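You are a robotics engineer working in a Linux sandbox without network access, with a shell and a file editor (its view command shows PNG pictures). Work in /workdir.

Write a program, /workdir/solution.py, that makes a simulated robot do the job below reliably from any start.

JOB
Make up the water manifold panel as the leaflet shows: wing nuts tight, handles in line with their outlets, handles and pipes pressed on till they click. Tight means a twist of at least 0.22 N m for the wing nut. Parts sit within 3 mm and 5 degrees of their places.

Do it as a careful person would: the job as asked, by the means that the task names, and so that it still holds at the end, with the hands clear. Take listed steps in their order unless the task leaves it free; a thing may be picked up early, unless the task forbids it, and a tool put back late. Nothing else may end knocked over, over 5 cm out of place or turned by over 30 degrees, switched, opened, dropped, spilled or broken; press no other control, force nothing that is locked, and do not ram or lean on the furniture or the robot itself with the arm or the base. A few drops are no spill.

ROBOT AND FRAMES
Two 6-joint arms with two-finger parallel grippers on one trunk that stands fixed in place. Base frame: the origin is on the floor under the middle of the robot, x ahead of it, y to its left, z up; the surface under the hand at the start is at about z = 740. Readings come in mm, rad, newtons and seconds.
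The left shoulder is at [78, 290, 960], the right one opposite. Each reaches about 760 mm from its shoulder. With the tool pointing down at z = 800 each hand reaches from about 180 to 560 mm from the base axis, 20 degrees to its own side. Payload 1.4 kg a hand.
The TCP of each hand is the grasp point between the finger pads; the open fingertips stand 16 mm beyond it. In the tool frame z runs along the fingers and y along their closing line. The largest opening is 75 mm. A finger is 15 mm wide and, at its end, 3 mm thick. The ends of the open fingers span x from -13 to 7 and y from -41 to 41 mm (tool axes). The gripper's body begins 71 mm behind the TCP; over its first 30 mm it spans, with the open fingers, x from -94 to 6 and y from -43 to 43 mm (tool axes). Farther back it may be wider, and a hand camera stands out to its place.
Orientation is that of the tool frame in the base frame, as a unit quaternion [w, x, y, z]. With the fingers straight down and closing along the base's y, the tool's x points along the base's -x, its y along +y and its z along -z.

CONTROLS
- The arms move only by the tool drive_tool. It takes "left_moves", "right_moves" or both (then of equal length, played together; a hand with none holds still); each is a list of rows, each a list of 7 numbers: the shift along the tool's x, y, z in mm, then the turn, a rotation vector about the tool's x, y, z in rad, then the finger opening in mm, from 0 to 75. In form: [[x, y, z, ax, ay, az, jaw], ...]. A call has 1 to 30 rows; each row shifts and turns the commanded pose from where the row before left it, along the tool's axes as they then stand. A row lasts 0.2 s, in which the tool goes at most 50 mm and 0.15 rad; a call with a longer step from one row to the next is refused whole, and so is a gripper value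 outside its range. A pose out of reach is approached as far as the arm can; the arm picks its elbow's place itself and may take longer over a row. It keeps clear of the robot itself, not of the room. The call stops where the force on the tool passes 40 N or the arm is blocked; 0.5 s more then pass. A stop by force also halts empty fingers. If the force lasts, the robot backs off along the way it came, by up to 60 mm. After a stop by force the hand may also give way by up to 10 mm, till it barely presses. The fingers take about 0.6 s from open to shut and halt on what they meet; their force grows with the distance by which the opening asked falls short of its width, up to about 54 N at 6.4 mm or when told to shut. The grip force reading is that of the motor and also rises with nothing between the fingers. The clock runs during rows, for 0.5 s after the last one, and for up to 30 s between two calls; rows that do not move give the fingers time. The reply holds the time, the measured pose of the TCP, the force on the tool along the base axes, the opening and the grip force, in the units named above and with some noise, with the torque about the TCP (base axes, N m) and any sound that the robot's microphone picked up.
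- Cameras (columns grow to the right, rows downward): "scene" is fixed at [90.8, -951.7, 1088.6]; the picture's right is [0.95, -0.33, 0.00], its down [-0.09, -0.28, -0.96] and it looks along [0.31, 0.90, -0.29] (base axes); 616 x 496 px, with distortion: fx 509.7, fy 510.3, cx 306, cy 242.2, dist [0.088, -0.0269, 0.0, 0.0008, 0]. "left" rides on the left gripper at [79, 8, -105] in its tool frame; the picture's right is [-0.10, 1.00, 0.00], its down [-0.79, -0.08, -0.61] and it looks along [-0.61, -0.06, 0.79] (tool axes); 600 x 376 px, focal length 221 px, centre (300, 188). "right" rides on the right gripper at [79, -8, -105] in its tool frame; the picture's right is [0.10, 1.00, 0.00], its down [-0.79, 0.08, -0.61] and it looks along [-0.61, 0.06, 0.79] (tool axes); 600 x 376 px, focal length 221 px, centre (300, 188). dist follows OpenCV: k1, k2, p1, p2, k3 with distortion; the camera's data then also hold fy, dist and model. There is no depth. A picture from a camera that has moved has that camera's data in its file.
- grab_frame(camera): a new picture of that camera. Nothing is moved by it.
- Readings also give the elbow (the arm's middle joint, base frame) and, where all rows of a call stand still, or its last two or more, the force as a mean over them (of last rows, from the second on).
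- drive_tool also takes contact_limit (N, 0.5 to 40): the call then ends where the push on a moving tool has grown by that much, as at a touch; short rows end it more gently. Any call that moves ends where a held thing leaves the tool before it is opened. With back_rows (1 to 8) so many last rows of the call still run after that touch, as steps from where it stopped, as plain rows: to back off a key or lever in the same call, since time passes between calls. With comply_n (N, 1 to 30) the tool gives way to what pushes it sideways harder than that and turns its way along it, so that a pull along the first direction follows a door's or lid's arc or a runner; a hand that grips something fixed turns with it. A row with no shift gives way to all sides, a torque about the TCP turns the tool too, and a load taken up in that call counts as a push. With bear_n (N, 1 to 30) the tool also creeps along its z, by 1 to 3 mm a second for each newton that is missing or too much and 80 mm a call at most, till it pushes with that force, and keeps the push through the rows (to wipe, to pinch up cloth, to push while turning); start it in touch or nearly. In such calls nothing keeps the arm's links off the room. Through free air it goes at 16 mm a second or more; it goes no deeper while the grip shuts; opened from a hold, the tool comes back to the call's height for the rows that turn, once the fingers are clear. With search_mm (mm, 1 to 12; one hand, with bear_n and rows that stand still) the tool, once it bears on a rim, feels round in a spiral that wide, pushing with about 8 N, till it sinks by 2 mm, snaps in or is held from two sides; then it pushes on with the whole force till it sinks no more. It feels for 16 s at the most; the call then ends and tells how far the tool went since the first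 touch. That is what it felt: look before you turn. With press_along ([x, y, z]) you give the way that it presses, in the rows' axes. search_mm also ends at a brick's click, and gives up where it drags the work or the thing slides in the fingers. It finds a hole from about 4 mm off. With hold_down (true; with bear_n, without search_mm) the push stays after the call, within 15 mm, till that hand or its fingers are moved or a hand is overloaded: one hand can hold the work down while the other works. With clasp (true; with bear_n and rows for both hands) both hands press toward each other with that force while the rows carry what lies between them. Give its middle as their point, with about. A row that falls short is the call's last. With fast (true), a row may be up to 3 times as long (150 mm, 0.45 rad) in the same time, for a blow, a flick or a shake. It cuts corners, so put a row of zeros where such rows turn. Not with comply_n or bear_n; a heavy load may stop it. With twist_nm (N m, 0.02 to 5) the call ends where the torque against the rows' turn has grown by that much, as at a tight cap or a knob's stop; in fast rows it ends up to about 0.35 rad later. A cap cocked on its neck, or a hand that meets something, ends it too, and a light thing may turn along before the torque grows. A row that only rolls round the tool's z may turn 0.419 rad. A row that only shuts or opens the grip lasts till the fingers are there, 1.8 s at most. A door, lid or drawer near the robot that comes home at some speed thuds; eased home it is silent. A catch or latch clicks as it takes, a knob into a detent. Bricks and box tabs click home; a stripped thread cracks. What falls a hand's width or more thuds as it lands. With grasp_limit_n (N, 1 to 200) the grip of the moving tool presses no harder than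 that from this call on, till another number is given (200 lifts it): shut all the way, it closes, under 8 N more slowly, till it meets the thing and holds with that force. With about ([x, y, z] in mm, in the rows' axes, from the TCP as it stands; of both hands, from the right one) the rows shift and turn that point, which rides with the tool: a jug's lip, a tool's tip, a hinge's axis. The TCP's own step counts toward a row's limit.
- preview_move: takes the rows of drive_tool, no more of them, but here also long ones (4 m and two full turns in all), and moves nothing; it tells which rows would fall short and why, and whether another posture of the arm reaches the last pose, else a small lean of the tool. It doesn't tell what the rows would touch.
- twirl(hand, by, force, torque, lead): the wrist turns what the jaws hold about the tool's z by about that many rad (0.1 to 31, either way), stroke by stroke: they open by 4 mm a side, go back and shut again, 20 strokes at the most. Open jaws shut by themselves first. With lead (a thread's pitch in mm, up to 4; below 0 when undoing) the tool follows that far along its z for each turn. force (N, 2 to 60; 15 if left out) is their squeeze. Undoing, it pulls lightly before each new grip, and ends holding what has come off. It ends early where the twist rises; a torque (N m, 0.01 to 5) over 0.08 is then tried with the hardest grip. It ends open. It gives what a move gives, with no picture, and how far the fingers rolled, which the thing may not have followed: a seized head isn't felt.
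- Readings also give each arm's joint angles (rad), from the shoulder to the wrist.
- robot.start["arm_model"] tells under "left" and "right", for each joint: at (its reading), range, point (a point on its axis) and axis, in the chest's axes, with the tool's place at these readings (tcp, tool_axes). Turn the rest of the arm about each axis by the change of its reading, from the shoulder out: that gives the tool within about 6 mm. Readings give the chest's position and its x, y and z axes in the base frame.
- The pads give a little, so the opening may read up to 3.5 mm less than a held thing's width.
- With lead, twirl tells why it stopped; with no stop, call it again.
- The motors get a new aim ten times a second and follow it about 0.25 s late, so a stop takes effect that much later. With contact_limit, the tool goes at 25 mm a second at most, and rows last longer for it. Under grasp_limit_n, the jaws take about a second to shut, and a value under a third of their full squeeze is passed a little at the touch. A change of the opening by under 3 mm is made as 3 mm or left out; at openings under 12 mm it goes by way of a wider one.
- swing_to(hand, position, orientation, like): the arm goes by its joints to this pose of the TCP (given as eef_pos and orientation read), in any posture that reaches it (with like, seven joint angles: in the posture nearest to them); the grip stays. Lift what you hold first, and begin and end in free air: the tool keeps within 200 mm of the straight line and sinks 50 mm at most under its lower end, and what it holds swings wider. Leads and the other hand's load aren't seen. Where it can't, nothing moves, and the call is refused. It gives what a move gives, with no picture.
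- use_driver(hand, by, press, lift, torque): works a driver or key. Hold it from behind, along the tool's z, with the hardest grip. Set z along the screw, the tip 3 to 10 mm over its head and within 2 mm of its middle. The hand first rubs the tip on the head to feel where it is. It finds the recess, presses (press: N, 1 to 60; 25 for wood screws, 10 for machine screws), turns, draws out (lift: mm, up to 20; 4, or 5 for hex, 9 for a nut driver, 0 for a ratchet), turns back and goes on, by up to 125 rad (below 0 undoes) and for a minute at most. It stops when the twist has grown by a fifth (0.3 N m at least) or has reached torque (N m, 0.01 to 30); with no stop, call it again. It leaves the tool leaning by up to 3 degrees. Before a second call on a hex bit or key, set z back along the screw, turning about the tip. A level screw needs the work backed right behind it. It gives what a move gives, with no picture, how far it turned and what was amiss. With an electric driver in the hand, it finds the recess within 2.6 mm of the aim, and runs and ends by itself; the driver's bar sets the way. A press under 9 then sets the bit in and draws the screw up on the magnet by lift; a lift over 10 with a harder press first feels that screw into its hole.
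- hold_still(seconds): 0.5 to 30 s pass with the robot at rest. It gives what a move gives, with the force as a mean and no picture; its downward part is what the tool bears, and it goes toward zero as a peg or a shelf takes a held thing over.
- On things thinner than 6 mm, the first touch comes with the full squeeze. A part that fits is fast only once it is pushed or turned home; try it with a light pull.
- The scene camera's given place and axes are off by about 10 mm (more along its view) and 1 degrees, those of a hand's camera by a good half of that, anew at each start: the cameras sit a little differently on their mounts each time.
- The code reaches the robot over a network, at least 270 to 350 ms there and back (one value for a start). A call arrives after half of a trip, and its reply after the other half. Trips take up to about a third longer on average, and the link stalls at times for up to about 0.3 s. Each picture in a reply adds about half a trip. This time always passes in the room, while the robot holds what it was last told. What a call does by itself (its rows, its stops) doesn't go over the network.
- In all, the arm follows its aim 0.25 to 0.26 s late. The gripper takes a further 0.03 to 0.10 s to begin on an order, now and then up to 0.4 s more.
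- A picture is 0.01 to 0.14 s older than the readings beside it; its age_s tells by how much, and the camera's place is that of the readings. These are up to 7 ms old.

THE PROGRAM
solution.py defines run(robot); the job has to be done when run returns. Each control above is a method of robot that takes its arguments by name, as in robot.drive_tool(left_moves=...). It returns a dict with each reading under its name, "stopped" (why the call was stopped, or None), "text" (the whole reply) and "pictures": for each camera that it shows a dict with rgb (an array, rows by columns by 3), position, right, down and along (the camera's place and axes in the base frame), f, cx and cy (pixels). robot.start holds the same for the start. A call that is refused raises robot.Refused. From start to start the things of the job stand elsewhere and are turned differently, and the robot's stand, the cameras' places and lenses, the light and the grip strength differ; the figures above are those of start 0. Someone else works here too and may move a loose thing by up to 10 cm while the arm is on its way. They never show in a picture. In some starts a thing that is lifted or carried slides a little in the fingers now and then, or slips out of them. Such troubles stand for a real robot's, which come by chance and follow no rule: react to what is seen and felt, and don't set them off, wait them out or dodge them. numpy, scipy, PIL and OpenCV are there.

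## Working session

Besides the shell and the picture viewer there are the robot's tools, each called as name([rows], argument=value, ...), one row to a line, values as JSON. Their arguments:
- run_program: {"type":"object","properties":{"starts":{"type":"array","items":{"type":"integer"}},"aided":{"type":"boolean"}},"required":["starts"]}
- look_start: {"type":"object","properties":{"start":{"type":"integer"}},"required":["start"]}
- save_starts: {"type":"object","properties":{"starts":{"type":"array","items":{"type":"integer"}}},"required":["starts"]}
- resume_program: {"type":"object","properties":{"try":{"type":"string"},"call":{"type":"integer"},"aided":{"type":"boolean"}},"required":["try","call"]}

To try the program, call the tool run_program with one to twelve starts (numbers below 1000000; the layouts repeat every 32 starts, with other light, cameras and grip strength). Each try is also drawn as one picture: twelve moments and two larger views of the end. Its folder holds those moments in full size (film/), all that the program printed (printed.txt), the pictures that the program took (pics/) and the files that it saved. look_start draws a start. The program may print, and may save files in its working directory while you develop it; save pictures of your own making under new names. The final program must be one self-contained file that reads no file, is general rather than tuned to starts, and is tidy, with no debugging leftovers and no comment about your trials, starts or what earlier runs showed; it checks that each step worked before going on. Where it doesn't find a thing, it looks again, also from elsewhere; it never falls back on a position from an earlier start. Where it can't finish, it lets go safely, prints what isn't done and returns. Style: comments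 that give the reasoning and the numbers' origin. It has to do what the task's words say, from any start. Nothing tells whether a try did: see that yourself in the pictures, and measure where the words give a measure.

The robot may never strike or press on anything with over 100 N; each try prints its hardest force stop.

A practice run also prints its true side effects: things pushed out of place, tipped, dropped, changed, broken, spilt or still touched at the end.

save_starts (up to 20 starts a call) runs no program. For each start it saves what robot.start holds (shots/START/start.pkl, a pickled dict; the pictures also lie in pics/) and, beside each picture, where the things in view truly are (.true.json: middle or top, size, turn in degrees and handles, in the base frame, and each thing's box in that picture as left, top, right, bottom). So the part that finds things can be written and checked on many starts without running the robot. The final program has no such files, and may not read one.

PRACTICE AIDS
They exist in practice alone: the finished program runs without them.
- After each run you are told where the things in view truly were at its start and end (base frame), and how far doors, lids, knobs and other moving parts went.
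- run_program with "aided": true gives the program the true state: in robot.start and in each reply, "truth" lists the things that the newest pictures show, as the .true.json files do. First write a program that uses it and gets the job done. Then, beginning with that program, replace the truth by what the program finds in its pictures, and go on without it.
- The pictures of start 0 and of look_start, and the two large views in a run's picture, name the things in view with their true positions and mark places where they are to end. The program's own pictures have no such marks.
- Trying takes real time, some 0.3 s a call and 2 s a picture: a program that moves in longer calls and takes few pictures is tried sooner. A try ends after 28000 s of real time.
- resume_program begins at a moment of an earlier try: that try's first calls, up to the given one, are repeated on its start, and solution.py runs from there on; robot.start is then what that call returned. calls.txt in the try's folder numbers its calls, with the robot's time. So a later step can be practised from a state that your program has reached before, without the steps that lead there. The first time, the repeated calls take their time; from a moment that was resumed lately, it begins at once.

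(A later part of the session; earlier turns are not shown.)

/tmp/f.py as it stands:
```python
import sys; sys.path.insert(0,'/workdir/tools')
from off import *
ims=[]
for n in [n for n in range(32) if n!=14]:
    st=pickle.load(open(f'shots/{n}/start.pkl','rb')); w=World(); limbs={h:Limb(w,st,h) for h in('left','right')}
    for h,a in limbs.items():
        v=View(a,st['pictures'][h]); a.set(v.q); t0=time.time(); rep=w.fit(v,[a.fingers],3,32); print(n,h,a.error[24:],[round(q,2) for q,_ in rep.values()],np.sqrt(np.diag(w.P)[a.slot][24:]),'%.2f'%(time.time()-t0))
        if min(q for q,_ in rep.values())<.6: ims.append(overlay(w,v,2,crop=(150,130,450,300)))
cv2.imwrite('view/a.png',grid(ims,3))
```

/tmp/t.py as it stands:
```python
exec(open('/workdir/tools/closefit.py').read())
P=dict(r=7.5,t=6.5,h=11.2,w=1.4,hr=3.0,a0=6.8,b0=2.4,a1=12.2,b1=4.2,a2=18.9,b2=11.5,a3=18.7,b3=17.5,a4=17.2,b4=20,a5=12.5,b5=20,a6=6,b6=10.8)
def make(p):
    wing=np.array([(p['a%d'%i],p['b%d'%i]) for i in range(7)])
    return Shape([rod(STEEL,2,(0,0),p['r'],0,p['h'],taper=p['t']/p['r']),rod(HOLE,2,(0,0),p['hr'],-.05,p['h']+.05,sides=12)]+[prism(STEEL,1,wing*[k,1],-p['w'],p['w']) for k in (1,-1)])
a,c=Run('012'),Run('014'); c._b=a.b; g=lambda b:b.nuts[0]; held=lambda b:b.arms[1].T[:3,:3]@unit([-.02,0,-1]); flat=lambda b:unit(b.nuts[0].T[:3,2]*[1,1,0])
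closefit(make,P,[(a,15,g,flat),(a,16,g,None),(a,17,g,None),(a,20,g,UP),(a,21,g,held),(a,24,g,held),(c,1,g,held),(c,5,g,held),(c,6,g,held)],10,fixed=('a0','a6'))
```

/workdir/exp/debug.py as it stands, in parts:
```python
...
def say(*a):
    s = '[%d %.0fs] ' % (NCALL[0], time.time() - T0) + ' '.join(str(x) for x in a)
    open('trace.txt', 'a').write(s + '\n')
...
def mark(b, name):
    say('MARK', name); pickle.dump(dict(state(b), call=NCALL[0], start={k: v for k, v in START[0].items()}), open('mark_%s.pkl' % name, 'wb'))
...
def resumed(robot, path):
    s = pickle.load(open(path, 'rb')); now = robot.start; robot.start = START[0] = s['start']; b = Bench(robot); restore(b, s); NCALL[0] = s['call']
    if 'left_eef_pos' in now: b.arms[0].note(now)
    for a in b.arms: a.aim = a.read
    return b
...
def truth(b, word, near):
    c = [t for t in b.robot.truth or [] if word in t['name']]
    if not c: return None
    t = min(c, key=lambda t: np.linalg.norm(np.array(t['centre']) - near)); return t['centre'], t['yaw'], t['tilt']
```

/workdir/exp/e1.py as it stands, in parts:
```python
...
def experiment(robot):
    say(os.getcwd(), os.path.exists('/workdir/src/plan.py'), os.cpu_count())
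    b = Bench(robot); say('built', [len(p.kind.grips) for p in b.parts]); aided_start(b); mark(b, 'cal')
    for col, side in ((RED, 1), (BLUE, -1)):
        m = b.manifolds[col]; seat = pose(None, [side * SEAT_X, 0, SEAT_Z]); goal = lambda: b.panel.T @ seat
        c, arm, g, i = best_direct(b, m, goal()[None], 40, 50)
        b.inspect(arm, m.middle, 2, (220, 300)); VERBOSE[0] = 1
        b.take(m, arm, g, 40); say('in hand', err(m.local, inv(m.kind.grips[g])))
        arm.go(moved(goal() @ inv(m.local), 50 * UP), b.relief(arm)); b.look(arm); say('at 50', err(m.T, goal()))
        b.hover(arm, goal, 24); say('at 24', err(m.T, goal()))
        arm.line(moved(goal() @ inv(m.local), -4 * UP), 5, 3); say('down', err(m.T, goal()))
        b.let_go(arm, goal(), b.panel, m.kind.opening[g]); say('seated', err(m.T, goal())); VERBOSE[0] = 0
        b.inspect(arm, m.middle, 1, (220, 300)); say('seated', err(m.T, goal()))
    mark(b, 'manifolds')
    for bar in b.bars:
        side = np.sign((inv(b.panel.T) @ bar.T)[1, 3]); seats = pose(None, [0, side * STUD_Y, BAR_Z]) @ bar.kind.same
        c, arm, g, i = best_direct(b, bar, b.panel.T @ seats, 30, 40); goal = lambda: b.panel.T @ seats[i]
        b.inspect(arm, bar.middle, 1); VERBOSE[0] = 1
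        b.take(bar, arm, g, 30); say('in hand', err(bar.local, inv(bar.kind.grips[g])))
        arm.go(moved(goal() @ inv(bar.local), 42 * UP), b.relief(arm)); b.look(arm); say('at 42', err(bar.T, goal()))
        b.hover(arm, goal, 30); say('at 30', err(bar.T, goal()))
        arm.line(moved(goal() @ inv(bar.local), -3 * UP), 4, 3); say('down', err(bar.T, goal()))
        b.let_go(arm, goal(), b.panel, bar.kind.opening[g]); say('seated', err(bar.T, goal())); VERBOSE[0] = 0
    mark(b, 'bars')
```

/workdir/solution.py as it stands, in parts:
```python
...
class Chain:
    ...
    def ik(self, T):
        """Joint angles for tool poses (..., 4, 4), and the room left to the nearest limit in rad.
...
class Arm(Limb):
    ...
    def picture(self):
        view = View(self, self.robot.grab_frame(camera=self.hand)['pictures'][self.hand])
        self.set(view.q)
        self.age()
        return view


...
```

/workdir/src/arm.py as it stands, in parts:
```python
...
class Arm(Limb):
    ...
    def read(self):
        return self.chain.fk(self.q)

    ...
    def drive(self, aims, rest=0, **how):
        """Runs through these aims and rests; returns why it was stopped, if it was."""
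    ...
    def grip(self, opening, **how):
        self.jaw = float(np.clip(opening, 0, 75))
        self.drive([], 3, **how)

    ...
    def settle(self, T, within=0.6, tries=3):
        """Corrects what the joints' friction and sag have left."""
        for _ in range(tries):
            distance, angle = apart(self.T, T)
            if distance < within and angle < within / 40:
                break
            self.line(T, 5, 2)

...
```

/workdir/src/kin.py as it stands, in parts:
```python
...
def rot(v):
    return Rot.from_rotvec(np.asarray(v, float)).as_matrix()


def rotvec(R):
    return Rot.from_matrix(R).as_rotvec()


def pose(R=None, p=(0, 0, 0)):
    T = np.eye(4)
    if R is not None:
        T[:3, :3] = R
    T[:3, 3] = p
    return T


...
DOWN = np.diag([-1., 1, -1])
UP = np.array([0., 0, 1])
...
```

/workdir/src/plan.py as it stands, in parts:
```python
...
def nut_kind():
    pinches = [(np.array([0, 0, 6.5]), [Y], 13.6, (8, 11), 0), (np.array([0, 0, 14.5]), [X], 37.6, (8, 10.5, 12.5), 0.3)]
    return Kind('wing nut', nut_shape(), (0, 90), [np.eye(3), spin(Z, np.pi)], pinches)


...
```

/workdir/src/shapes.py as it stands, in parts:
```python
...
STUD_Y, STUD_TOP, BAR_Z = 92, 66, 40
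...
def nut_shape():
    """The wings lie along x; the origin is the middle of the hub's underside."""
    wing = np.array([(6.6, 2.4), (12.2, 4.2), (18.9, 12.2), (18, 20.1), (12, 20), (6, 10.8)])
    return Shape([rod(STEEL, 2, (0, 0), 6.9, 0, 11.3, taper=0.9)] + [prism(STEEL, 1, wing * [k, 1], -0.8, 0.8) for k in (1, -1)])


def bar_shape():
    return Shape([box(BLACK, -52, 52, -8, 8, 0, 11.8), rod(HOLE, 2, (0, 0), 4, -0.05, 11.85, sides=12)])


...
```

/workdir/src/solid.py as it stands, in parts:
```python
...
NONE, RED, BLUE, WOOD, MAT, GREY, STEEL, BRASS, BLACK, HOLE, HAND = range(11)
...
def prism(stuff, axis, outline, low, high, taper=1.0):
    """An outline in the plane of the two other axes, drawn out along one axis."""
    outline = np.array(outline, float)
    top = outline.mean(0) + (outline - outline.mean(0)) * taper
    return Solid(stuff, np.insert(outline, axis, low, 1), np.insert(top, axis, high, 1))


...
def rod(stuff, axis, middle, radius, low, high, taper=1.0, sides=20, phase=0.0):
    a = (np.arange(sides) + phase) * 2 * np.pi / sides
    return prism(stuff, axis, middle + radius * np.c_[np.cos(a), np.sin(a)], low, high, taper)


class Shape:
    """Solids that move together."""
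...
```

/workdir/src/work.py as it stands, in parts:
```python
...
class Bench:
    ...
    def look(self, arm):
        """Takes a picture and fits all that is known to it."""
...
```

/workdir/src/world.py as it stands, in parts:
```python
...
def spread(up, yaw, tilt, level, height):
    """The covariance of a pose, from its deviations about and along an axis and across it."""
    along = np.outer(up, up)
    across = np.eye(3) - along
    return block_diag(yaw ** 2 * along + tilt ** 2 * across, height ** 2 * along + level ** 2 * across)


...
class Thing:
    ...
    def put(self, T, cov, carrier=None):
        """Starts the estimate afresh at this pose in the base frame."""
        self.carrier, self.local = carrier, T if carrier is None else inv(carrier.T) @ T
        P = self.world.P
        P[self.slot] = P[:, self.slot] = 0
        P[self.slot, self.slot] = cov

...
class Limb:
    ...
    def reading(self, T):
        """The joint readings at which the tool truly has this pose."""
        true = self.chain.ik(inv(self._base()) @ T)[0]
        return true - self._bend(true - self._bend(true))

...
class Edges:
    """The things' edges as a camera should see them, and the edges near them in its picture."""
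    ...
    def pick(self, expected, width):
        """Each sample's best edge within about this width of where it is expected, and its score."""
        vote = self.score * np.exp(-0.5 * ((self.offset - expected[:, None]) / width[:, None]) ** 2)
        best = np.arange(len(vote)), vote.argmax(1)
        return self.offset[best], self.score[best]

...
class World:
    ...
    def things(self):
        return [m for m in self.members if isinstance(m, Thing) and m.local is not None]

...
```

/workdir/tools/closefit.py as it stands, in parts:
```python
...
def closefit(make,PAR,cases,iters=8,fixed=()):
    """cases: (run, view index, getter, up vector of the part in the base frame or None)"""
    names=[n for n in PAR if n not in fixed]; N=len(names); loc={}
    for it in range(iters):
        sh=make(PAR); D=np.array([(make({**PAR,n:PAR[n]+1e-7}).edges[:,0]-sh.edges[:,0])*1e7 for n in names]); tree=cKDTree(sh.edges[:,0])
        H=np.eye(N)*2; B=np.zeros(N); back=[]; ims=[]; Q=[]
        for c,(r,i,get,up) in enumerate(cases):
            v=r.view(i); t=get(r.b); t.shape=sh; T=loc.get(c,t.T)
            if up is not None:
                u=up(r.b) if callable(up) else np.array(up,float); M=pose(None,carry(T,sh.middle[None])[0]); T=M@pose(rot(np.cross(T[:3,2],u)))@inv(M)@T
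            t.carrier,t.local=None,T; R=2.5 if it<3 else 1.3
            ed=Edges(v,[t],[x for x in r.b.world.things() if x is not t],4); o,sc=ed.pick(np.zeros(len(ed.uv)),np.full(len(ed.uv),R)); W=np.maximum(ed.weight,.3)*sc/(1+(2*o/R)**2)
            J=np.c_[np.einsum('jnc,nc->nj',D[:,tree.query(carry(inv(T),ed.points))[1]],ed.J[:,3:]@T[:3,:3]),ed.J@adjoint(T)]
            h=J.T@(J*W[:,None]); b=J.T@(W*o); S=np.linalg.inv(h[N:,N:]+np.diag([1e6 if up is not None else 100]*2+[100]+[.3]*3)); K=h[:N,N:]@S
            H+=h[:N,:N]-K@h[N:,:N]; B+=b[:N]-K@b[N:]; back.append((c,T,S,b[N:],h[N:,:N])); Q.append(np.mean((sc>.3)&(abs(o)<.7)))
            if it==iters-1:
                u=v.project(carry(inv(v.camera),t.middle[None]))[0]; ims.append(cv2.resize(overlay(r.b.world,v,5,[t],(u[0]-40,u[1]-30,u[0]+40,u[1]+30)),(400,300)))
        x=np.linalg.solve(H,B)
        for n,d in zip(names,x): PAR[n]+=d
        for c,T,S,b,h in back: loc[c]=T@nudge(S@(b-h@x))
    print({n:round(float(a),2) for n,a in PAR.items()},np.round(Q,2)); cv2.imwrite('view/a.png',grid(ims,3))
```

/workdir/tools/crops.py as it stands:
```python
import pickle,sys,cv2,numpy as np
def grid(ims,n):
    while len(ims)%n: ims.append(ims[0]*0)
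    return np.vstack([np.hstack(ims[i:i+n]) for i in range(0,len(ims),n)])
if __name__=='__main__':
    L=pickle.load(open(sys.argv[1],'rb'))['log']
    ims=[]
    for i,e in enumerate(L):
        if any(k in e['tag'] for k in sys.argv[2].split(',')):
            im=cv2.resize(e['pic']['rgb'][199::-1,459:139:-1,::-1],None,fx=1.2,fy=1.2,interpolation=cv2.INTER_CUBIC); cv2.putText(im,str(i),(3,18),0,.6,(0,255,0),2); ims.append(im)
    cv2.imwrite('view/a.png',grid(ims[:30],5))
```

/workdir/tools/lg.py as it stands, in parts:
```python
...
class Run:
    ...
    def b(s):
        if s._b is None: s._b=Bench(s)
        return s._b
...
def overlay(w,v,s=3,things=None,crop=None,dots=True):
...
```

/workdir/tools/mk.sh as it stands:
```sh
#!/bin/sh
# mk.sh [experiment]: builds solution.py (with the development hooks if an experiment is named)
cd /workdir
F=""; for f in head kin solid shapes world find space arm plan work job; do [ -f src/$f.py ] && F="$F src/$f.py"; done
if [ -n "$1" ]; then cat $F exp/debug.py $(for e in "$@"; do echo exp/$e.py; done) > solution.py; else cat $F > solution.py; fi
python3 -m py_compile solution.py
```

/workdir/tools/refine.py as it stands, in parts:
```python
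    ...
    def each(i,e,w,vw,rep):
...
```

View /workdir/start0/pics/000_scene.png

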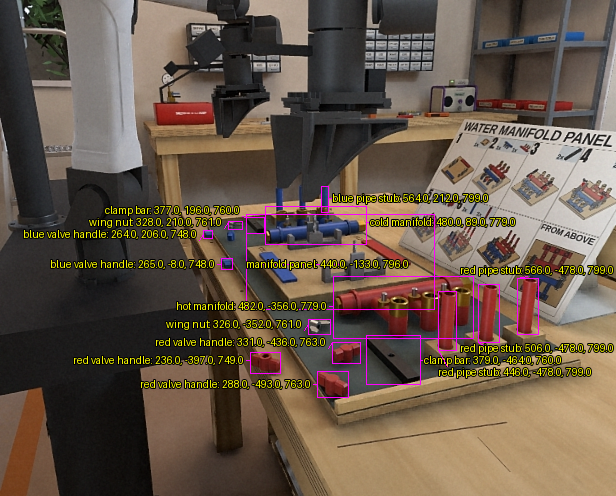

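```bash
cd /workdir && python3 - <<'E'
import re
s=open('tools/closefit.py').read()
s=s.replace("ed=Edges(v,[t],[x for x in r.b.world.things() if x is not t],4); o,sc=ed.pick(np.zeros(len(ed.uv)),np.full(len(ed.uv),R)); W=np.maximum(ed.weight,.3)*sc/(1+(2*o/R)**2)",
"ed=Edges(v,[t]+[x for x in r.b.world.things() if x is not t and x.name!='palm'],[],4); o,sc=ed.pick(np.zeros(len(ed.uv)),np.full(len(ed.uv),R)); W=np.maximum(ed.weight,.3)*sc/(1+(2*o/R)**2)*(ed.which==0)")
s=s.replace("Q.append(np.mean((sc>.3)&(abs(o)<.7)))","Q.append(np.mean(((sc>.3)&(abs(o)<.7))[ed.which==0]))").replace("overlay(r.b.world,v,5,[t],","overlay(r.b.world,v,5,None,")
open('tools/closefit.py','w').write(s)
E
OMP_NUM_THREADS=1 python3 /tmp/t.py; cat runs/014_start0/trace.txt | cut -c1-220
```

```text
{'r': 7.99, 't': 7.04, 'h': 10.93, 'w': 1.77, 'hr': 3.36, 'a0': 6.8, 'b0': 2.36, 'a1': 12.12, 'b1': 4.17, 'a2': 18.89, 'b2': 12.43, 'a3': 18.44, 'b3': 16.88, 'a4': 17.33, 'b4': 19.65, 'a5': 12.21, 'b5': 19.5, 'a6': 6.0, 'b6': 9.92} [0.9  0.88 0.72 0.88 0.89 0.83 0.82 0.87 0.52]
[157 13s] look 0 r pan 0.89 winnut 0.76
[157 13s] first [ 2.6  0.4  3.7 -0.1 -0.5 -0.1] ([443.0, -224.0, 851.0], 179.0, 7) -1.3
[158 16s]     drive_tool 6 {} [441.7, -225.3, 878.1] F [-0.3, -0.5, -3.6] M [-0.06, -0.07, -0.05] o 36.4  
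[159 19s] look 1 r pan 0.91 winnut 0.74
[159 19s] up [ 2.   0.3 17.8 -0.   0.1  0. ] ([442.0, -224.0, 865.0], 180.0, 7) -1.3
[160 21s]     drive_tool 2 {} [438.0, -226.6, 876.2] F [6.9, 1.2, -0.6] M [-0.06, 0.04, -0.05] o 36.4  
[161 22s]     drive_tool 2 {} [440.0, -225.3, 875.8] F [-6.7, -2.3, -0.6] M [-0.06, 0.02, -0.06] o 36.4  
[162 23s]     drive_tool 2 {} [441.8, -225.2, 874.9] F [-0.8, 0.5, 2.1] M [-0.04, 0.08, -0.06] o 36.4  
[163 24s]     drive_tool 2 {} [439.1, -226.6, 870.5] F [3.6, 1.5, 1.0] M [-0.1, 0.08, -0.05] o 36.4  
[164 26s]     drive_tool 2 {} [440.0, -226.4, 870.2] F [-6.9, -1.9, 0.3] M [-0.08, 0.05, -0.06] o 36.4  
[165 27s]     drive_tool 1 {} [440.2, -224.8, 869.3] F [-6.4, -1.5, -0.3] M [-0.08, 0.03, -0.07] o 36.4  
[166 28s] look 2 r pan 0.88 winnut 0.75
[166 28s] 9 [ 1.   0.2  9.5 -0.8 -0.1  0.2] ([441.0, -224.0, 857.0], 180.0, 7) -1.3
[167 30s]     drive_tool 2 {} [441.9, -224.7, 868.2] F [-0.4, 0.3, 2.8] M [-0.02, 0.02, -0.06] o 36.4  
[168 32s]     drive_tool 2 {} [440.4, -224.8, 864.8] F [-1.0, 1.4, 2.6] M [-0.08, 0.08, 0.0] o 36.4  
[169 33s]     drive_tool 2 {} [439.4, -224.8, 862.2] F [-0.4, 0.1, 2.4] M [-0.06, 0.04, -0.03] o 36.4  
[170 34s]     drive_tool 1 {} [440.6, -225.3, 861.4] F [-7.3, 0.3, -0.2] M [-0.04, -0.06, -0.04] o 36.4  
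[171 37s] look 3 r pan 0.90 winnut 0.75
[171 37s] 1.5 [ 1.2  1.7  2.   0.8 -0.3  0.2] ([441.0, -222.0, 849.0], 180.0, 8) -1.3
[172 43s]     drive_tool 6 {'bear_n': 4} [440.4, -224.9, 860.5] F [-2.95, -0.29, 6.28] M [-0.01, -0.01, 0.0] o 36.4  
[173 45s] look 4 r pan 0.90 winnut 0.79
[173 45s] bear4 [ 1.2  2.   1.5  0.3 -0.4  0.1] ([441.0, -222.0, 849.0], 180.0, 8) -1.3
[174 84s]     drive_tool 6 {'bear_n': 5, 'search_mm': 3} [441.1, -224.0, 859.7] F [-1.32, -0.6, 7.08] M [-0.1, 0.01, 0.05] o 36.4  ['the right tool went since the first touch: [0.4, 0.3, -0.3]']
[175 87s] look 5 r pan 0.90 winnut 0.78
[175 87s] search [ 1.5  1.5  1.3 -2.4  0.2 -0.3] ([442.0, -223.0, 849.0], 179.0, 5) -1.29
[176 98s]     drive_tool 11 {'bear_n': 3} [442.1, -225.6, 858.3] F [5.6, -3.0, -0.5] M [0.0, -0.03, 0.05] o 36.4  
[177 100s] look 6 r pan 0.91 colman 0.60 winnut 0.63
[177 100s] turned [  -0.2    3.    -3.5   -0.2   21.6 -169.6] ([441.0, -226.0, 843.0], 9.0, 8) 1.46
[177 100s] MARK turned
[178 105s]     drive_tool 3 {} [442.5, -225.6, 859.7] F [0.0, -3.3, -4.3] M [0.02, -0.08, 0.07] o 36.4  
[179 107s] look 7 r pan 0.94 winnut 0.58
[179 107s] pulled [  -0.2    3.2   -1.2   -0.1   20.9 -169.8] ([441.0, -226.0, 844.0], 9.0, 8) 1.46
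```

View /workdir/view/a.png

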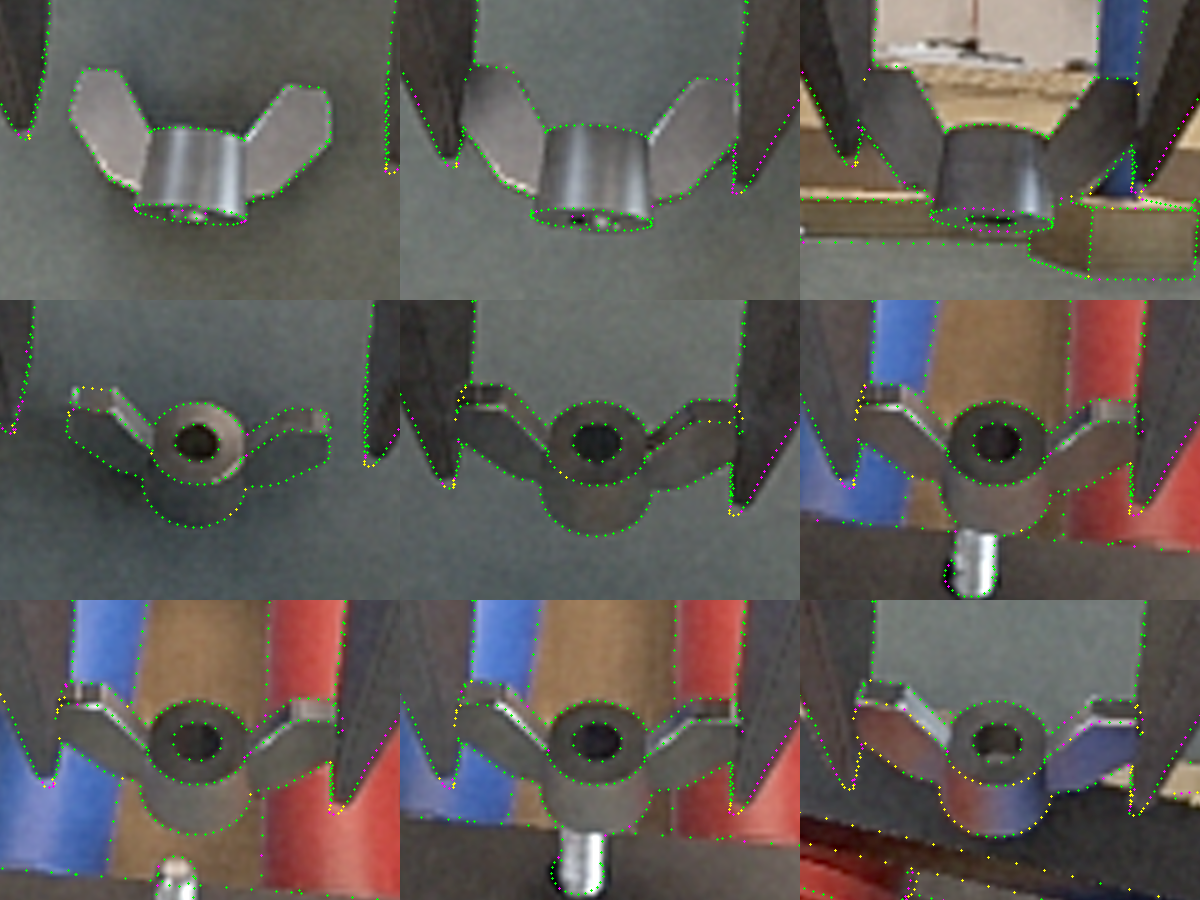

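```bash
cd /workdir && python3 - <<'E'
s=open('src/shapes.py').read()
a=s.index("    wing = np.array([(6.6, 2.4)"); b=s.index("def bar_shape")
s=s[:a]+'''    wing = np.array([(6.8, 2.3), (12.1, 4), (18.9, 12.2), (18.5, 17), (17.3, 19.7), (12.3, 19.6), (6, 10)])
    return Shape([rod(STEEL, 2, (0, 0), 7.8, 0, 11, taper=0.89), rod(HOLE, 2, (0, 0), 3.35, -0.05, 11.05, sides=12)]
                 + [prism(STEEL, 1, wing * [k, 1], -1.6, 1.6) for k in (1, -1)])


'''+s[b:]
open('src/shapes.py','w').write(s)
s=open('src/plan.py').read()
s=s.replace("[Y], 13.6, (8, 11), 0)","[Y], 14.8, (8, 11), 0)")
open('src/plan.py','w').write(s)
E
cat > exp/e6.py <<'E'
def experiment(robot):
    b = resumed(robot, '/workdir/runs/014_start0/mark_turned.pkl'); arm = b.arms[1]; nut = arm.held; VERBOSE[0] = 1
    say('range', arm.chain.lo, arm.chain.hi)
    def see(tag):
        b.look(arm); say(tag, (inv(b.panel.T) @ nut.T)[:3, 3].round(1), truth(b, 'nut', nut.middle), arm.q[5].round(2))
    T0_ = arm.aim.copy(); z = 0
    arm.grip(50)
    L = inv(b.panel.T) @ nut.T; nut.put(b.panel.T @ pose(rot(UP * np.arctan2(L[1, 0], L[0, 0])), [0, -STUD_Y, 61]), spread(Z, .1, .05, .5, 2), b.panel); arm.held = None
    see('open')
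    for i in range(10):
        G = pose(DOWN @ rot(Z * np.pi / 2), [0, 0, 14.5]) @ pose(None, [2, 0, -10.5])
        opts = [nut.T @ pose(rot(Z * a)) @ G for a in (0, np.pi)]
        L = inv(b.panel.T) @ nut.T; N = b.panel.T @ pose(rot(UP * np.arctan2(L[1, 0], L[0, 0])), [0, -STUD_Y, L[2, 3]])
        opts = [N @ pose(rot(Z * a)) @ G for a in (0, np.pi)]
        T = min(opts, key=lambda T: abs(arm.reading(T)[5] + 1.5)); say('q6', arm.reading(T)[5])
        d = arm.reading(T)[5] - arm.q[5]
        arm.drive([arm.aim @ pose(rot(Z * a)) for a in np.linspace(0, d, 10)[1:]], 1)
        arm.settle(T, 1, 2); arm.grip(0)
        T1 = arm.T.copy()
        st = arm.drive([arm.aim @ pose(rot(Z * a), [0, 0, a * .3]) for a in np.linspace(0, np.pi, 11)[1:]], 1, twist_nm=.15)
        turn = rotvec(arm.T[:3, :3] @ T1[:3, :3].T)[2]; turn = turn - 2 * np.pi if turn > 1 else turn
        arm.grip(50)
        nut.put(b.panel.T @ pose(rot(UP * (np.arctan2(L[1, 0], L[0, 0]) + turn)), [0, -STUD_Y, L[2, 3] - .7]), spread(Z, .1, .02, .5, 1), b.panel)
        see('stroke %d %.2f' % (i, turn))
        if st: break
    mark(b, 'snug')
E
tools/mk.sh e6
```

```text
(no output)
```

resume_program(try="014_start0", call=177, aided=true)

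```text
start 0: the program ran to its end; ended at 586 s after 70 calls; force stops 0; side effects: none; picture: runs/015_start0/film.png
truly, at the start (base frame, mm): manifold panel middle [440.0, -133.0, 796.0], turned -90.0 degrees; hot manifold middle [482.0, -356.0, 779.0], turned -180.0 degrees; clamp bar middle [379.0, -464.0, 760.0], turned 0.0 degrees; cold manifold middle [480.0, 89.0, 779.0], turned 0.0 degrees; clamp bar middle [377.0, 196.0, 760.0], turned 0.0 degrees; wing nut middle [326.0, -352.0, 761.0], turned 35.0 degrees; red valve handle middle [288.0, -493.0, 763.0], turned -154.0 degrees; red pipe stub middle [566.0, -478.0, 799.0], turned -90.0 degrees; red valve handle middle [236.0, -397.0, 749.0], turned 44.0 degrees; red pipe stub middle [506.0, -478.0, 799.0], turned -90.0 degrees; red valve handle middle [331.0, -436.0, 763.0], turned 102.0 degrees; red pipe stub middle [446.0, -478.0, 799.0], turned -90.0 degrees; wing nut middle [328.0, 210.0, 761.0], turned 30.0 degrees; blue valve handle middle [265.0, -8.0, 748.0], turned 0.0 degrees; blue pipe stub middle [564.0, 212.0, 799.0], turned -90.0 degrees; blue valve handle middle [264.0, 206.0, 748.0], turned 44.0 degrees
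truly, at the end (base frame, mm): manifold panel middle [440.0, -133.0, 796.0], turned -90.0 degrees; hot manifold middle [506.0, -126.0, 803.0], turned -90.0 degrees; clamp bar middle [440.0, -41.0, 820.0], turned 91.0 degrees; cold manifold middle [374.0, -127.0, 803.0], turned 90.0 degrees; clamp bar middle [440.0, -226.0, 818.0], turned -90.0 degrees; wing nut middle [441.0, -225.0, 835.0], turned 52.0 degrees; red valve handle middle [288.0, -493.0, 763.0], turned -154.0 degrees; red pipe stub middle [566.0, -478.0, 799.0], turned -90.0 degrees; red valve handle middle [236.0, -397.0, 749.0], turned 44.0 degrees; red pipe stub middle [506.0, -478.0, 799.0], turned -90.0 degrees; red valve handle middle [331.0, -436.0, 763.0], turned 102.0 degrees; red pipe stub middle [446.0, -478.0, 799.0], turned -90.0 degrees; wing nut middle [328.0, 210.0, 761.0], turned 30.0 degrees; blue valve handle middle [265.0, -8.0, 748.0], turned 0.0 degrees; blue pipe stub middle [564.0, 212.0, 799.0], turned -90.0 degrees; blue valve handle middle [264.0, 206.0, 748.0], turned 1.0 degrees
calls 247 secs 358
```

```bash
cd /workdir && cat runs/015*/trace.txt | cut -c1-230 | sed 's/    drive_tool//' | head -70
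```

```text
[177 108s] range [-2.58 -1.54  0.03 -1.54  0.03 -2.06] [3.02 2.06 3.05 1.54 3.11 2.06]
[178 125s]  3 {} [443.1, -222.1, 859.5] F [1.15, -0.99, -1.15] M [-0.08, 0.02, 0.07] o 50.5  
[179 127s] look 0 r pan 0.91 clabar 0.60
[179 127s] open [ -0.2 -91.7  58.8] ([440.0, -225.0, 840.0], 10.0, 0) 1.47
[179 127s] q6 -1.436905320717076
[180 130s]  10 {} [442.1, -220.1, 859.6] F [7.2, 1.6, -1.4] M [-0.03, 0.04, -0.03] o 50.5  
[181 131s]  7 {} [440.3, -225.8, 856.1] F [5.65, 0.79, -0.68] M [0.05, 0.05, -0.08] o 50.5  
[182 134s]  3 {} [440.0, -225.7, 856.2] F [5.58, 1.19, -0.18] M [0.06, 0.1, -0.07] o 36.4  
[183 143s]  11 {'twist_nm': 0.15} [441.4, -225.1, 857.6] F [2.8, -0.3, 2.3] M [0.14, -0.56, 0.1] o 36.3  
[184 146s]  3 {} [442.1, -225.4, 857.6] F [3.36, -0.01, 0.8] M [-0.03, 0.04, 0.1] o 50.2  
[185 148s] look 1 r pan 0.90 hotman 0.60 clabar 0.53
[185 148s] stroke 0 -3.09 [ -0.2 -91.8  58.1] ([440.0, -225.0, 839.0], -162.0, 0) 1.45
[185 148s] q6 -1.5873806100248942
[186 151s]  10 {} [439.1, -225.6, 855.5] F [6.7, 1.2, -1.6] M [0.02, 0.08, -0.05] o 50.2  
[187 152s]  6 {} [440.6, -226.3, 856.1] F [6.32, 1.52, -0.84] M [0.07, 0.08, -0.06] o 50.2  
[188 153s]  3 {} [440.6, -226.1, 855.2] F [6.96, 1.44, -0.57] M [0.04, 0.13, -0.03] o 50.2  
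[189 156s]  3 {} [440.2, -226.6, 855.0] F [2.84, 0.43, -0.35] M [0.05, -0.01, 0.04] o 36.4  
[190 165s]  11 {'twist_nm': 0.15} [441.1, -225.6, 856.6] F [4.2, -0.2, 2.3] M [0.2, -0.54, 0.09] o 36.3  
[191 167s]  3 {} [442.5, -225.7, 856.6] F [-1.36, -0.13, 0.66] M [0.06, -0.01, 0.06] o 50.2  
[192 169s] look 2 r pan 0.90
[192 169s] stroke 1 -3.11 [ -0.1 -91.8  57.6] ([440.0, -225.0, 839.0], 26.0, 0) 1.31
[192 169s] q6 -1.7293276880164428
[193 171s]  10 {} [439.6, -227.0, 853.4] F [6.3, 1.2, -2.0] M [0.03, 0.06, -0.1] o 50.2  
[194 173s]  6 {} [441.7, -226.6, 854.7] F [6.41, 1.9, -0.71] M [0.08, 0.08, -0.07] o 50.2  
[195 174s]  4 {} [442.8, -226.9, 855.6] F [-0.34, -0.31, -2.0] M [0.07, 0.0, 0.02] o 50.2  
[196 177s]  3 {} [441.1, -227.9, 855.9] F [-0.2, 0.02, -0.36] M [-0.03, 0.01, 0.04] o 36.4  
[197 187s]  11 {'twist_nm': 0.15} [440.7, -225.0, 857.9] F [3.6, 0.5, 2.3] M [0.08, -0.2, 0.05] o 36.1  
[198 189s]  3 {} [441.7, -227.4, 856.4] F [0.44, 0.0, 0.05] M [0.06, 0.03, 0.04] o 50.2  
[199 191s] look 3 r pan 0.89 clabar 0.59
[199 191s] stroke 2 -3.12 [ -0.1 -91.8  56.9] ([440.0, -225.0, 838.0], -151.0, 0) 1.18
[199 191s] q6 -1.768254802175068
[200 193s]  10 {} [440.3, -228.2, 854.8] F [6.6, 1.0, -1.1] M [0.05, 0.02, -0.1] o 50.2  
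[201 195s]  6 {} [441.3, -227.8, 854.9] F [6.05, 2.31, -1.03] M [-0.04, 0.01, -0.04] o 50.2  
[202 198s]  3 {} [441.4, -228.1, 854.6] F [4.28, 1.46, -0.21] M [-0.08, 0.06, -0.03] o 36.4  
[203 208s]  11 {'twist_nm': 0.15} [440.2, -224.1, 855.8] F [1.2, 0.0, 2.6] M [0.39, -0.52, 0.06] o 36.4  
[204 210s]  3 {} [441.6, -226.2, 854.2] F [2.2, -0.09, 0.67] M [0.03, 0.05, 0.06] o 50.5  
[205 212s] look 4 r pan 0.88
[205 212s] stroke 3 -3.09 [ -0.1 -92.   56.4] ([440.0, -225.0, 838.0], 33.0, 0) 1.13
[205 212s] q6 -1.845365080734035
[206 215s]  10 {} [440.9, -227.6, 852.8] F [7.1, 1.9, -1.4] M [0.02, 0.04, -0.04] o 50.5  
[207 216s]  6 {} [441.1, -226.1, 854.4] F [6.17, 1.83, -0.82] M [0.09, 0.04, -0.06] o 50.5  
[208 217s]  4 {} [442.1, -227.6, 854.0] F [5.29, 2.01, -0.76] M [0.05, 0.02, -0.02] o 50.5  
[209 221s]  3 {} [441.8, -228.4, 855.7] F [-0.43, 0.21, 2.23] M [0.11, -0.03, 0.03] o 36.1  
[210 233s]  11 {'twist_nm': 0.15} [440.5, -224.9, 857.3] F [-3.7, 0.1, 3.7] M [0.12, -0.13, 0.14] o 35.9  
[211 236s]  3 {} [442.7, -228.0, 855.8] F [-3.42, 0.2, 1.83] M [0.04, 0.04, 0.05] o 49.9  
[212 237s] look 5 r pan 0.88
[212 237s] stroke 4 -3.12 [ -0.  -91.9  56. ] ([441.0, -225.0, 837.0], -144.0, 0) 1.06
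[212 237s] q6 -1.896297074710152
[213 240s]  10 {} [439.9, -229.5, 852.0] F [6.0, 1.9, -0.5] M [0.06, 0.06, -0.07] o 49.9  
[214 241s]  6 {} [443.2, -228.3, 853.3] F [4.48, 1.91, -1.47] M [-0.05, 0.04, -0.08] o 49.9  
[215 242s]  4 {} [443.8, -227.0, 853.6] F [-3.09, -0.89, -1.21] M [0.05, -0.05, 0.09] o 49.9  
[216 245s]  3 {} [441.9, -228.3, 854.0] F [3.99, 1.34, 0.2] M [-0.13, 0.32, -0.02] o 36.4  
[217 258s]  11 {'twist_nm': 0.15} [440.0, -224.1, 855.6] F [5.4, -0.1, 3.6] M [0.25, -0.33, 0.08] o 36.4  
[218 260s]  3 {} [441.7, -225.8, 854.6] F [-0.33, -0.09, 0.82] M [0.08, 0.06, 0.08] o 50.4  
[219 261s] look 6 r pan 0.86
[219 261s] stroke 5 -3.11 [  0.  -92.   55.4] ([441.0, -225.0, 837.0], 38.0, 0) 1.03
[219 261s] q6 -1.9271251428024625
[220 264s]  10 {} [439.8, -226.6, 852.7] F [6.6, 1.0, -1.5] M [0.06, 0.04, -0.05] o 50.4  
[221 265s]  6 {} [442.1, -226.7, 851.9] F [5.92, 2.3, -1.16] M [0.05, 0.11, -0.08] o 50.4  
[222 266s]  3 {} [442.6, -226.7, 852.0] F [5.68, 1.72, -1.03] M [0.07, 0.03, 0.0] o 50.4  
[223 269s]  3 {} [441.3, -227.7, 851.9] F [5.78, 2.07, -0.21] M [-0.01, 0.06, 0.02] o 36.4  
[224 279s]  11 {'twist_nm': 0.15} [441.2, -225.5, 853.5] F [5.8, 0.0, -0.3] M [0.49, -0.48, 0.06] o 36.4  
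[225 282s]  3 {} [441.8, -227.3, 852.5] F [5.98, 0.13, -0.13] M [0.04, 0.05, 0.07] o 50.5  
[226 283s] look 7 r pan 0.85
[226 283s] stroke 6 -3.11 [  0.1 -91.9  54.8] ([441.0, -225.0, 837.0], -141.0, 0) 1.0
[226 283s] q6 -1.946567721096731
[227 285s]  10 {} [440.9, -228.1, 852.3] F [5.4, 1.5, -0.8] M [0.05, 0.05, -0.06] o 50.5  
[228 287s]  6 {} [441.9, -226.0, 851.7] F [6.21, 1.75, -0.8] M [0.07, 0.03, -0.07] o 50.5  
[229 288s]  3 {} [442.4, -227.5, 851.3] F [2.09, 1.46, -1.51] M [0.03, 0.04, -0.07] o 50.5  
[230 291s]  3 {} [441.8, -228.1, 851.6] F [1.03, 0.89, -0.53] M [-0.01, -0.04, -0.08] o 36.4  
```

```bash
cd /workdir && cat runs/015*/trace.txt | cut -c1-200 | sed 's/    drive_tool//' | grep -E "stroke|twist|MARK" | tail -8; tail -32 runs/015*/calls.txt | head -20; python3 tools/lg.py 015 '[0,3,6,10]' 'z=4,crop=(240,100,370,200),n=2,dots=True'
```

```text
[226 283s] stroke 6 -3.11 [  0.1 -91.9  54.8] ([441.0, -225.0, 837.0], -141.0, 0) 1.0
[231 303s]  11 {'twist_nm': 0.15} [440.9, -225.0, 853.3] F [4.6, -0.5, 1.4] M [0.44, -0.48, 0.09] o 36.4  
[233 307s] stroke 7 -3.10 [ -0.1 -92.   54.5] ([441.0, -225.0, 836.0], 41.0, 0) 0.97
[238 330s]  11 {'twist_nm': 0.15} [442.0, -225.8, 853.5] F [4.7, -0.7, 2.2] M [0.35, -0.35, 0.12] o 36.3  
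[240 335s] stroke 8 -3.11 [  0.1 -92.   54.1] ([441.0, -225.0, 836.0], -131.0, 0) 0.91
[245 354s]  11 {'twist_nm': 0.15} [441.5, -224.2, 852.3] F [4.9, -1.8, 2.1] M [0.32, -0.39, 0.09] o 36.3  
[247 358s] stroke 9 -3.10 [  0.1 -91.9  53.6] ([441.0, -225.0, 835.0], 52.0, 0) 0.89
[247 358s] MARK snug
216 517.6 s drive_tool
217 522.5 s drive_tool
218 524.2 s drive_tool
219 524.5 s grab_frame
220 528.2 s drive_tool
221 530.3 s drive_tool
222 531.7 s drive_tool
223 533.4 s drive_tool
224 537.3 s drive_tool
225 539.0 s drive_tool
226 539.3 s grab_frame
227 543.1 s drive_tool
228 545.1 s drive_tool
229 546.6 s drive_tool
230 548.3 s drive_tool
231 552.6 s drive_tool
232 554.2 s drive_tool
233 554.6 s grab_frame
234 558.2 s drive_tool
235 560.3 s drive_tool
```

View /workdir/view/a.png

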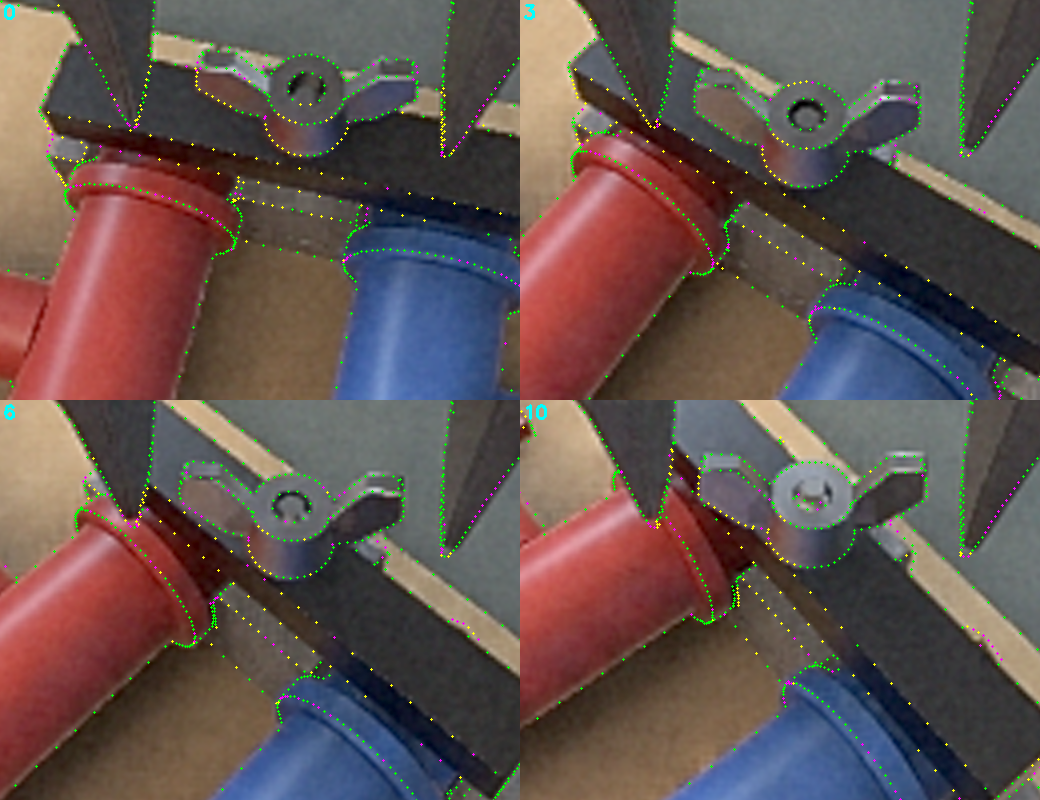

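```bash
cd /workdir && for d in runs/005_* runs/004_*; do echo $d $(stat -c %y $d/solution.py $d/printed.txt $d/film.png | cut -c12-19) $(tail -1 $d/calls.txt); done
cat > exp/e7.py <<'E'
def experiment(robot):
    b = resumed(robot, '/workdir/runs/015_start0/mark_snug.pkl'); arm = b.arms[1]; nut = b.nuts[0]; VERBOSE[0] = 1
    def see(tag):
        b.look(arm); say(tag, (inv(b.panel.T) @ nut.T)[:3, 3].round(1), truth(b, 'nut', nut.middle), arm.q[5].round(2))
    for i in range(7):
        G = pose(DOWN @ rot(Z * np.pi / 2), [0, 0, 14.5]) @ pose(None, [2, 0, -10.5])
        L = inv(b.panel.T) @ nut.T; N = b.panel.T @ pose(rot(UP * np.arctan2(L[1, 0], L[0, 0])), [0, -STUD_Y, L[2, 3]])
        T = min([N @ pose(rot(Z * a)) @ G for a in (0, np.pi)], key=lambda T: abs(arm.reading(T)[5] + 0.55))
        d = arm.reading(T)[5] - arm.q[5]
        arm.drive([arm.aim @ pose(rot(Z * a)) for a in np.linspace(0, d, 10)[1:]], 1)
        arm.settle(T, 1, 1); arm.grip(0)
        T1 = arm.T.copy(); most = min(np.pi, 2.0 - arm.q[5])
        st = arm.drive([arm.aim @ pose(rot(Z * a), [0, 0, a * .3]) for a in np.linspace(0, most, 11)[1:]], 1, twist_nm=.12)
        if st: break
        turn = rotvec(arm.T[:3, :3] @ T1[:3, :3].T)[2]; turn = turn - 2 * np.pi if turn > 1 else turn
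        arm.grip(50)
        nut.put(b.panel.T @ pose(rot(UP * (np.arctan2(L[1, 0], L[0, 0]) + turn)), [0, -STUD_Y, L[2, 3] - .5]), spread(Z, .1, .02, .5, 1), b.panel)
        see('stroke %d %.2f' % (i, turn))
    mark(b, 'snug')
    say(arm.reply['text'])
    for i in range(14):
        if arm.q[5] > 1.95: break
        arm.drive([arm.aim @ pose(rot(Z * .04))], 3); arm.picture(); say('q6 %.3f lead %.3f' % (arm.q[5], arm.chain.ik(arm.aim)[0][5] - arm.q[5]), truth(b, 'nut', nut.middle), truth(b, 'panel', nut.middle))
E
tools/mk.sh e7
```

```text
runs/005_start0 17:58:53 18:02:51 00:00:00 195 376.4 s grab_frame
runs/005_start10 17:58:34 18:00:34 00:00:00 86 180.8 s drive_tool
runs/005_start13 17:58:33 18:00:33 00:00:00 86 181.7 s drive_tool
runs/005_start26 17:58:34 17:58:35 00:00:00
runs/005_start27 17:58:33 17:58:35 00:00:00
runs/005_start7 17:58:53 18:00:52 00:00:00 86 183.3 s drive_tool
runs/004_start0 16:19:43 16:23:42 00:00:00 244 392.3 s drive_tool
runs/004_start16 16:19:43 16:23:27 00:00:00 245 356.2 s drive_tooltail: cannot open 'runs/005_start26/calls.txt' for reading: No such file or directory
tail: cannot open 'runs/005_start27/calls.txt' for reading: No such file or directory
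```

resume_program(try="015_start0", call=247, aided=true)

```text
start 0: the program ran to its end; ended at 668 s after 50 calls; force stops 0; side effects: manifold nut hot is still touched; picture: runs/016_start0/film.png
truly, at the start (base frame, mm): manifold panel middle [440.0, -133.0, 796.0], turned -90.0 degrees; hot manifold middle [482.0, -356.0, 779.0], turned -180.0 degrees; clamp bar middle [379.0, -464.0, 760.0], turned 0.0 degrees; cold manifold middle [480.0, 89.0, 779.0], turned 0.0 degrees; clamp bar middle [377.0, 196.0, 760.0], turned 0.0 degrees; wing nut middle [326.0, -352.0, 761.0], turned 35.0 degrees; red valve handle middle [288.0, -493.0, 763.0], turned -154.0 degrees; red pipe stub middle [566.0, -478.0, 799.0], turned -90.0 degrees; red valve handle middle [236.0, -397.0, 749.0], turned 44.0 degrees; red pipe stub middle [506.0, -478.0, 799.0], turned -90.0 degrees; red valve handle middle [331.0, -436.0, 763.0], turned 102.0 degrees; red pipe stub middle [446.0, -478.0, 799.0], turned -90.0 degrees; wing nut middle [328.0, 210.0, 761.0], turned 30.0 degrees; blue valve handle middle [265.0, -8.0, 748.0], turned 0.0 degrees; blue pipe stub middle [564.0, 212.0, 799.0], turned -90.0 degrees; blue valve handle middle [264.0, 206.0, 748.0], turned 44.0 degrees
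truly, at the end (base frame, mm): manifold panel middle [441.0, -133.0, 796.0], turned -90.0 degrees; hot manifold middle [506.0, -126.0, 803.0], turned -90.0 degrees; clamp bar middle [440.0, -41.0, 820.0], turned 91.0 degrees; cold manifold middle [375.0, -127.0, 803.0], turned 90.0 degrees; clamp bar middle [440.0, -226.0, 818.0], turned -90.0 degrees; wing nut middle [441.0, -225.0, 834.0], turned -27.0 degrees; red valve handle middle [288.0, -493.0, 763.0], turned -154.0 degrees; red pipe stub middle [566.0, -478.0, 799.0], turned -90.0 degrees; red valve handle middle [236.0, -397.0, 749.0], turned 44.0 degrees; red pipe stub middle [506.0, -478.0, 799.0], turned -90.0 degrees; red valve handle middle [331.0, -436.0, 763.0], turned 102.0 degrees; red pipe stub middle [446.0, -478.0, 799.0], turned -90.0 degrees; wing nut middle [328.0, 210.0, 761.0], turned 30.0 degrees; blue valve handle middle [265.0, -8.0, 748.0], turned 0.0 degrees; blue pipe stub middle [564.0, 212.0, 799.0], turned -90.0 degrees; blue valve handle middle [264.0, 206.0, 748.0], turned 1.0 degrees
calls 297 secs 403
```

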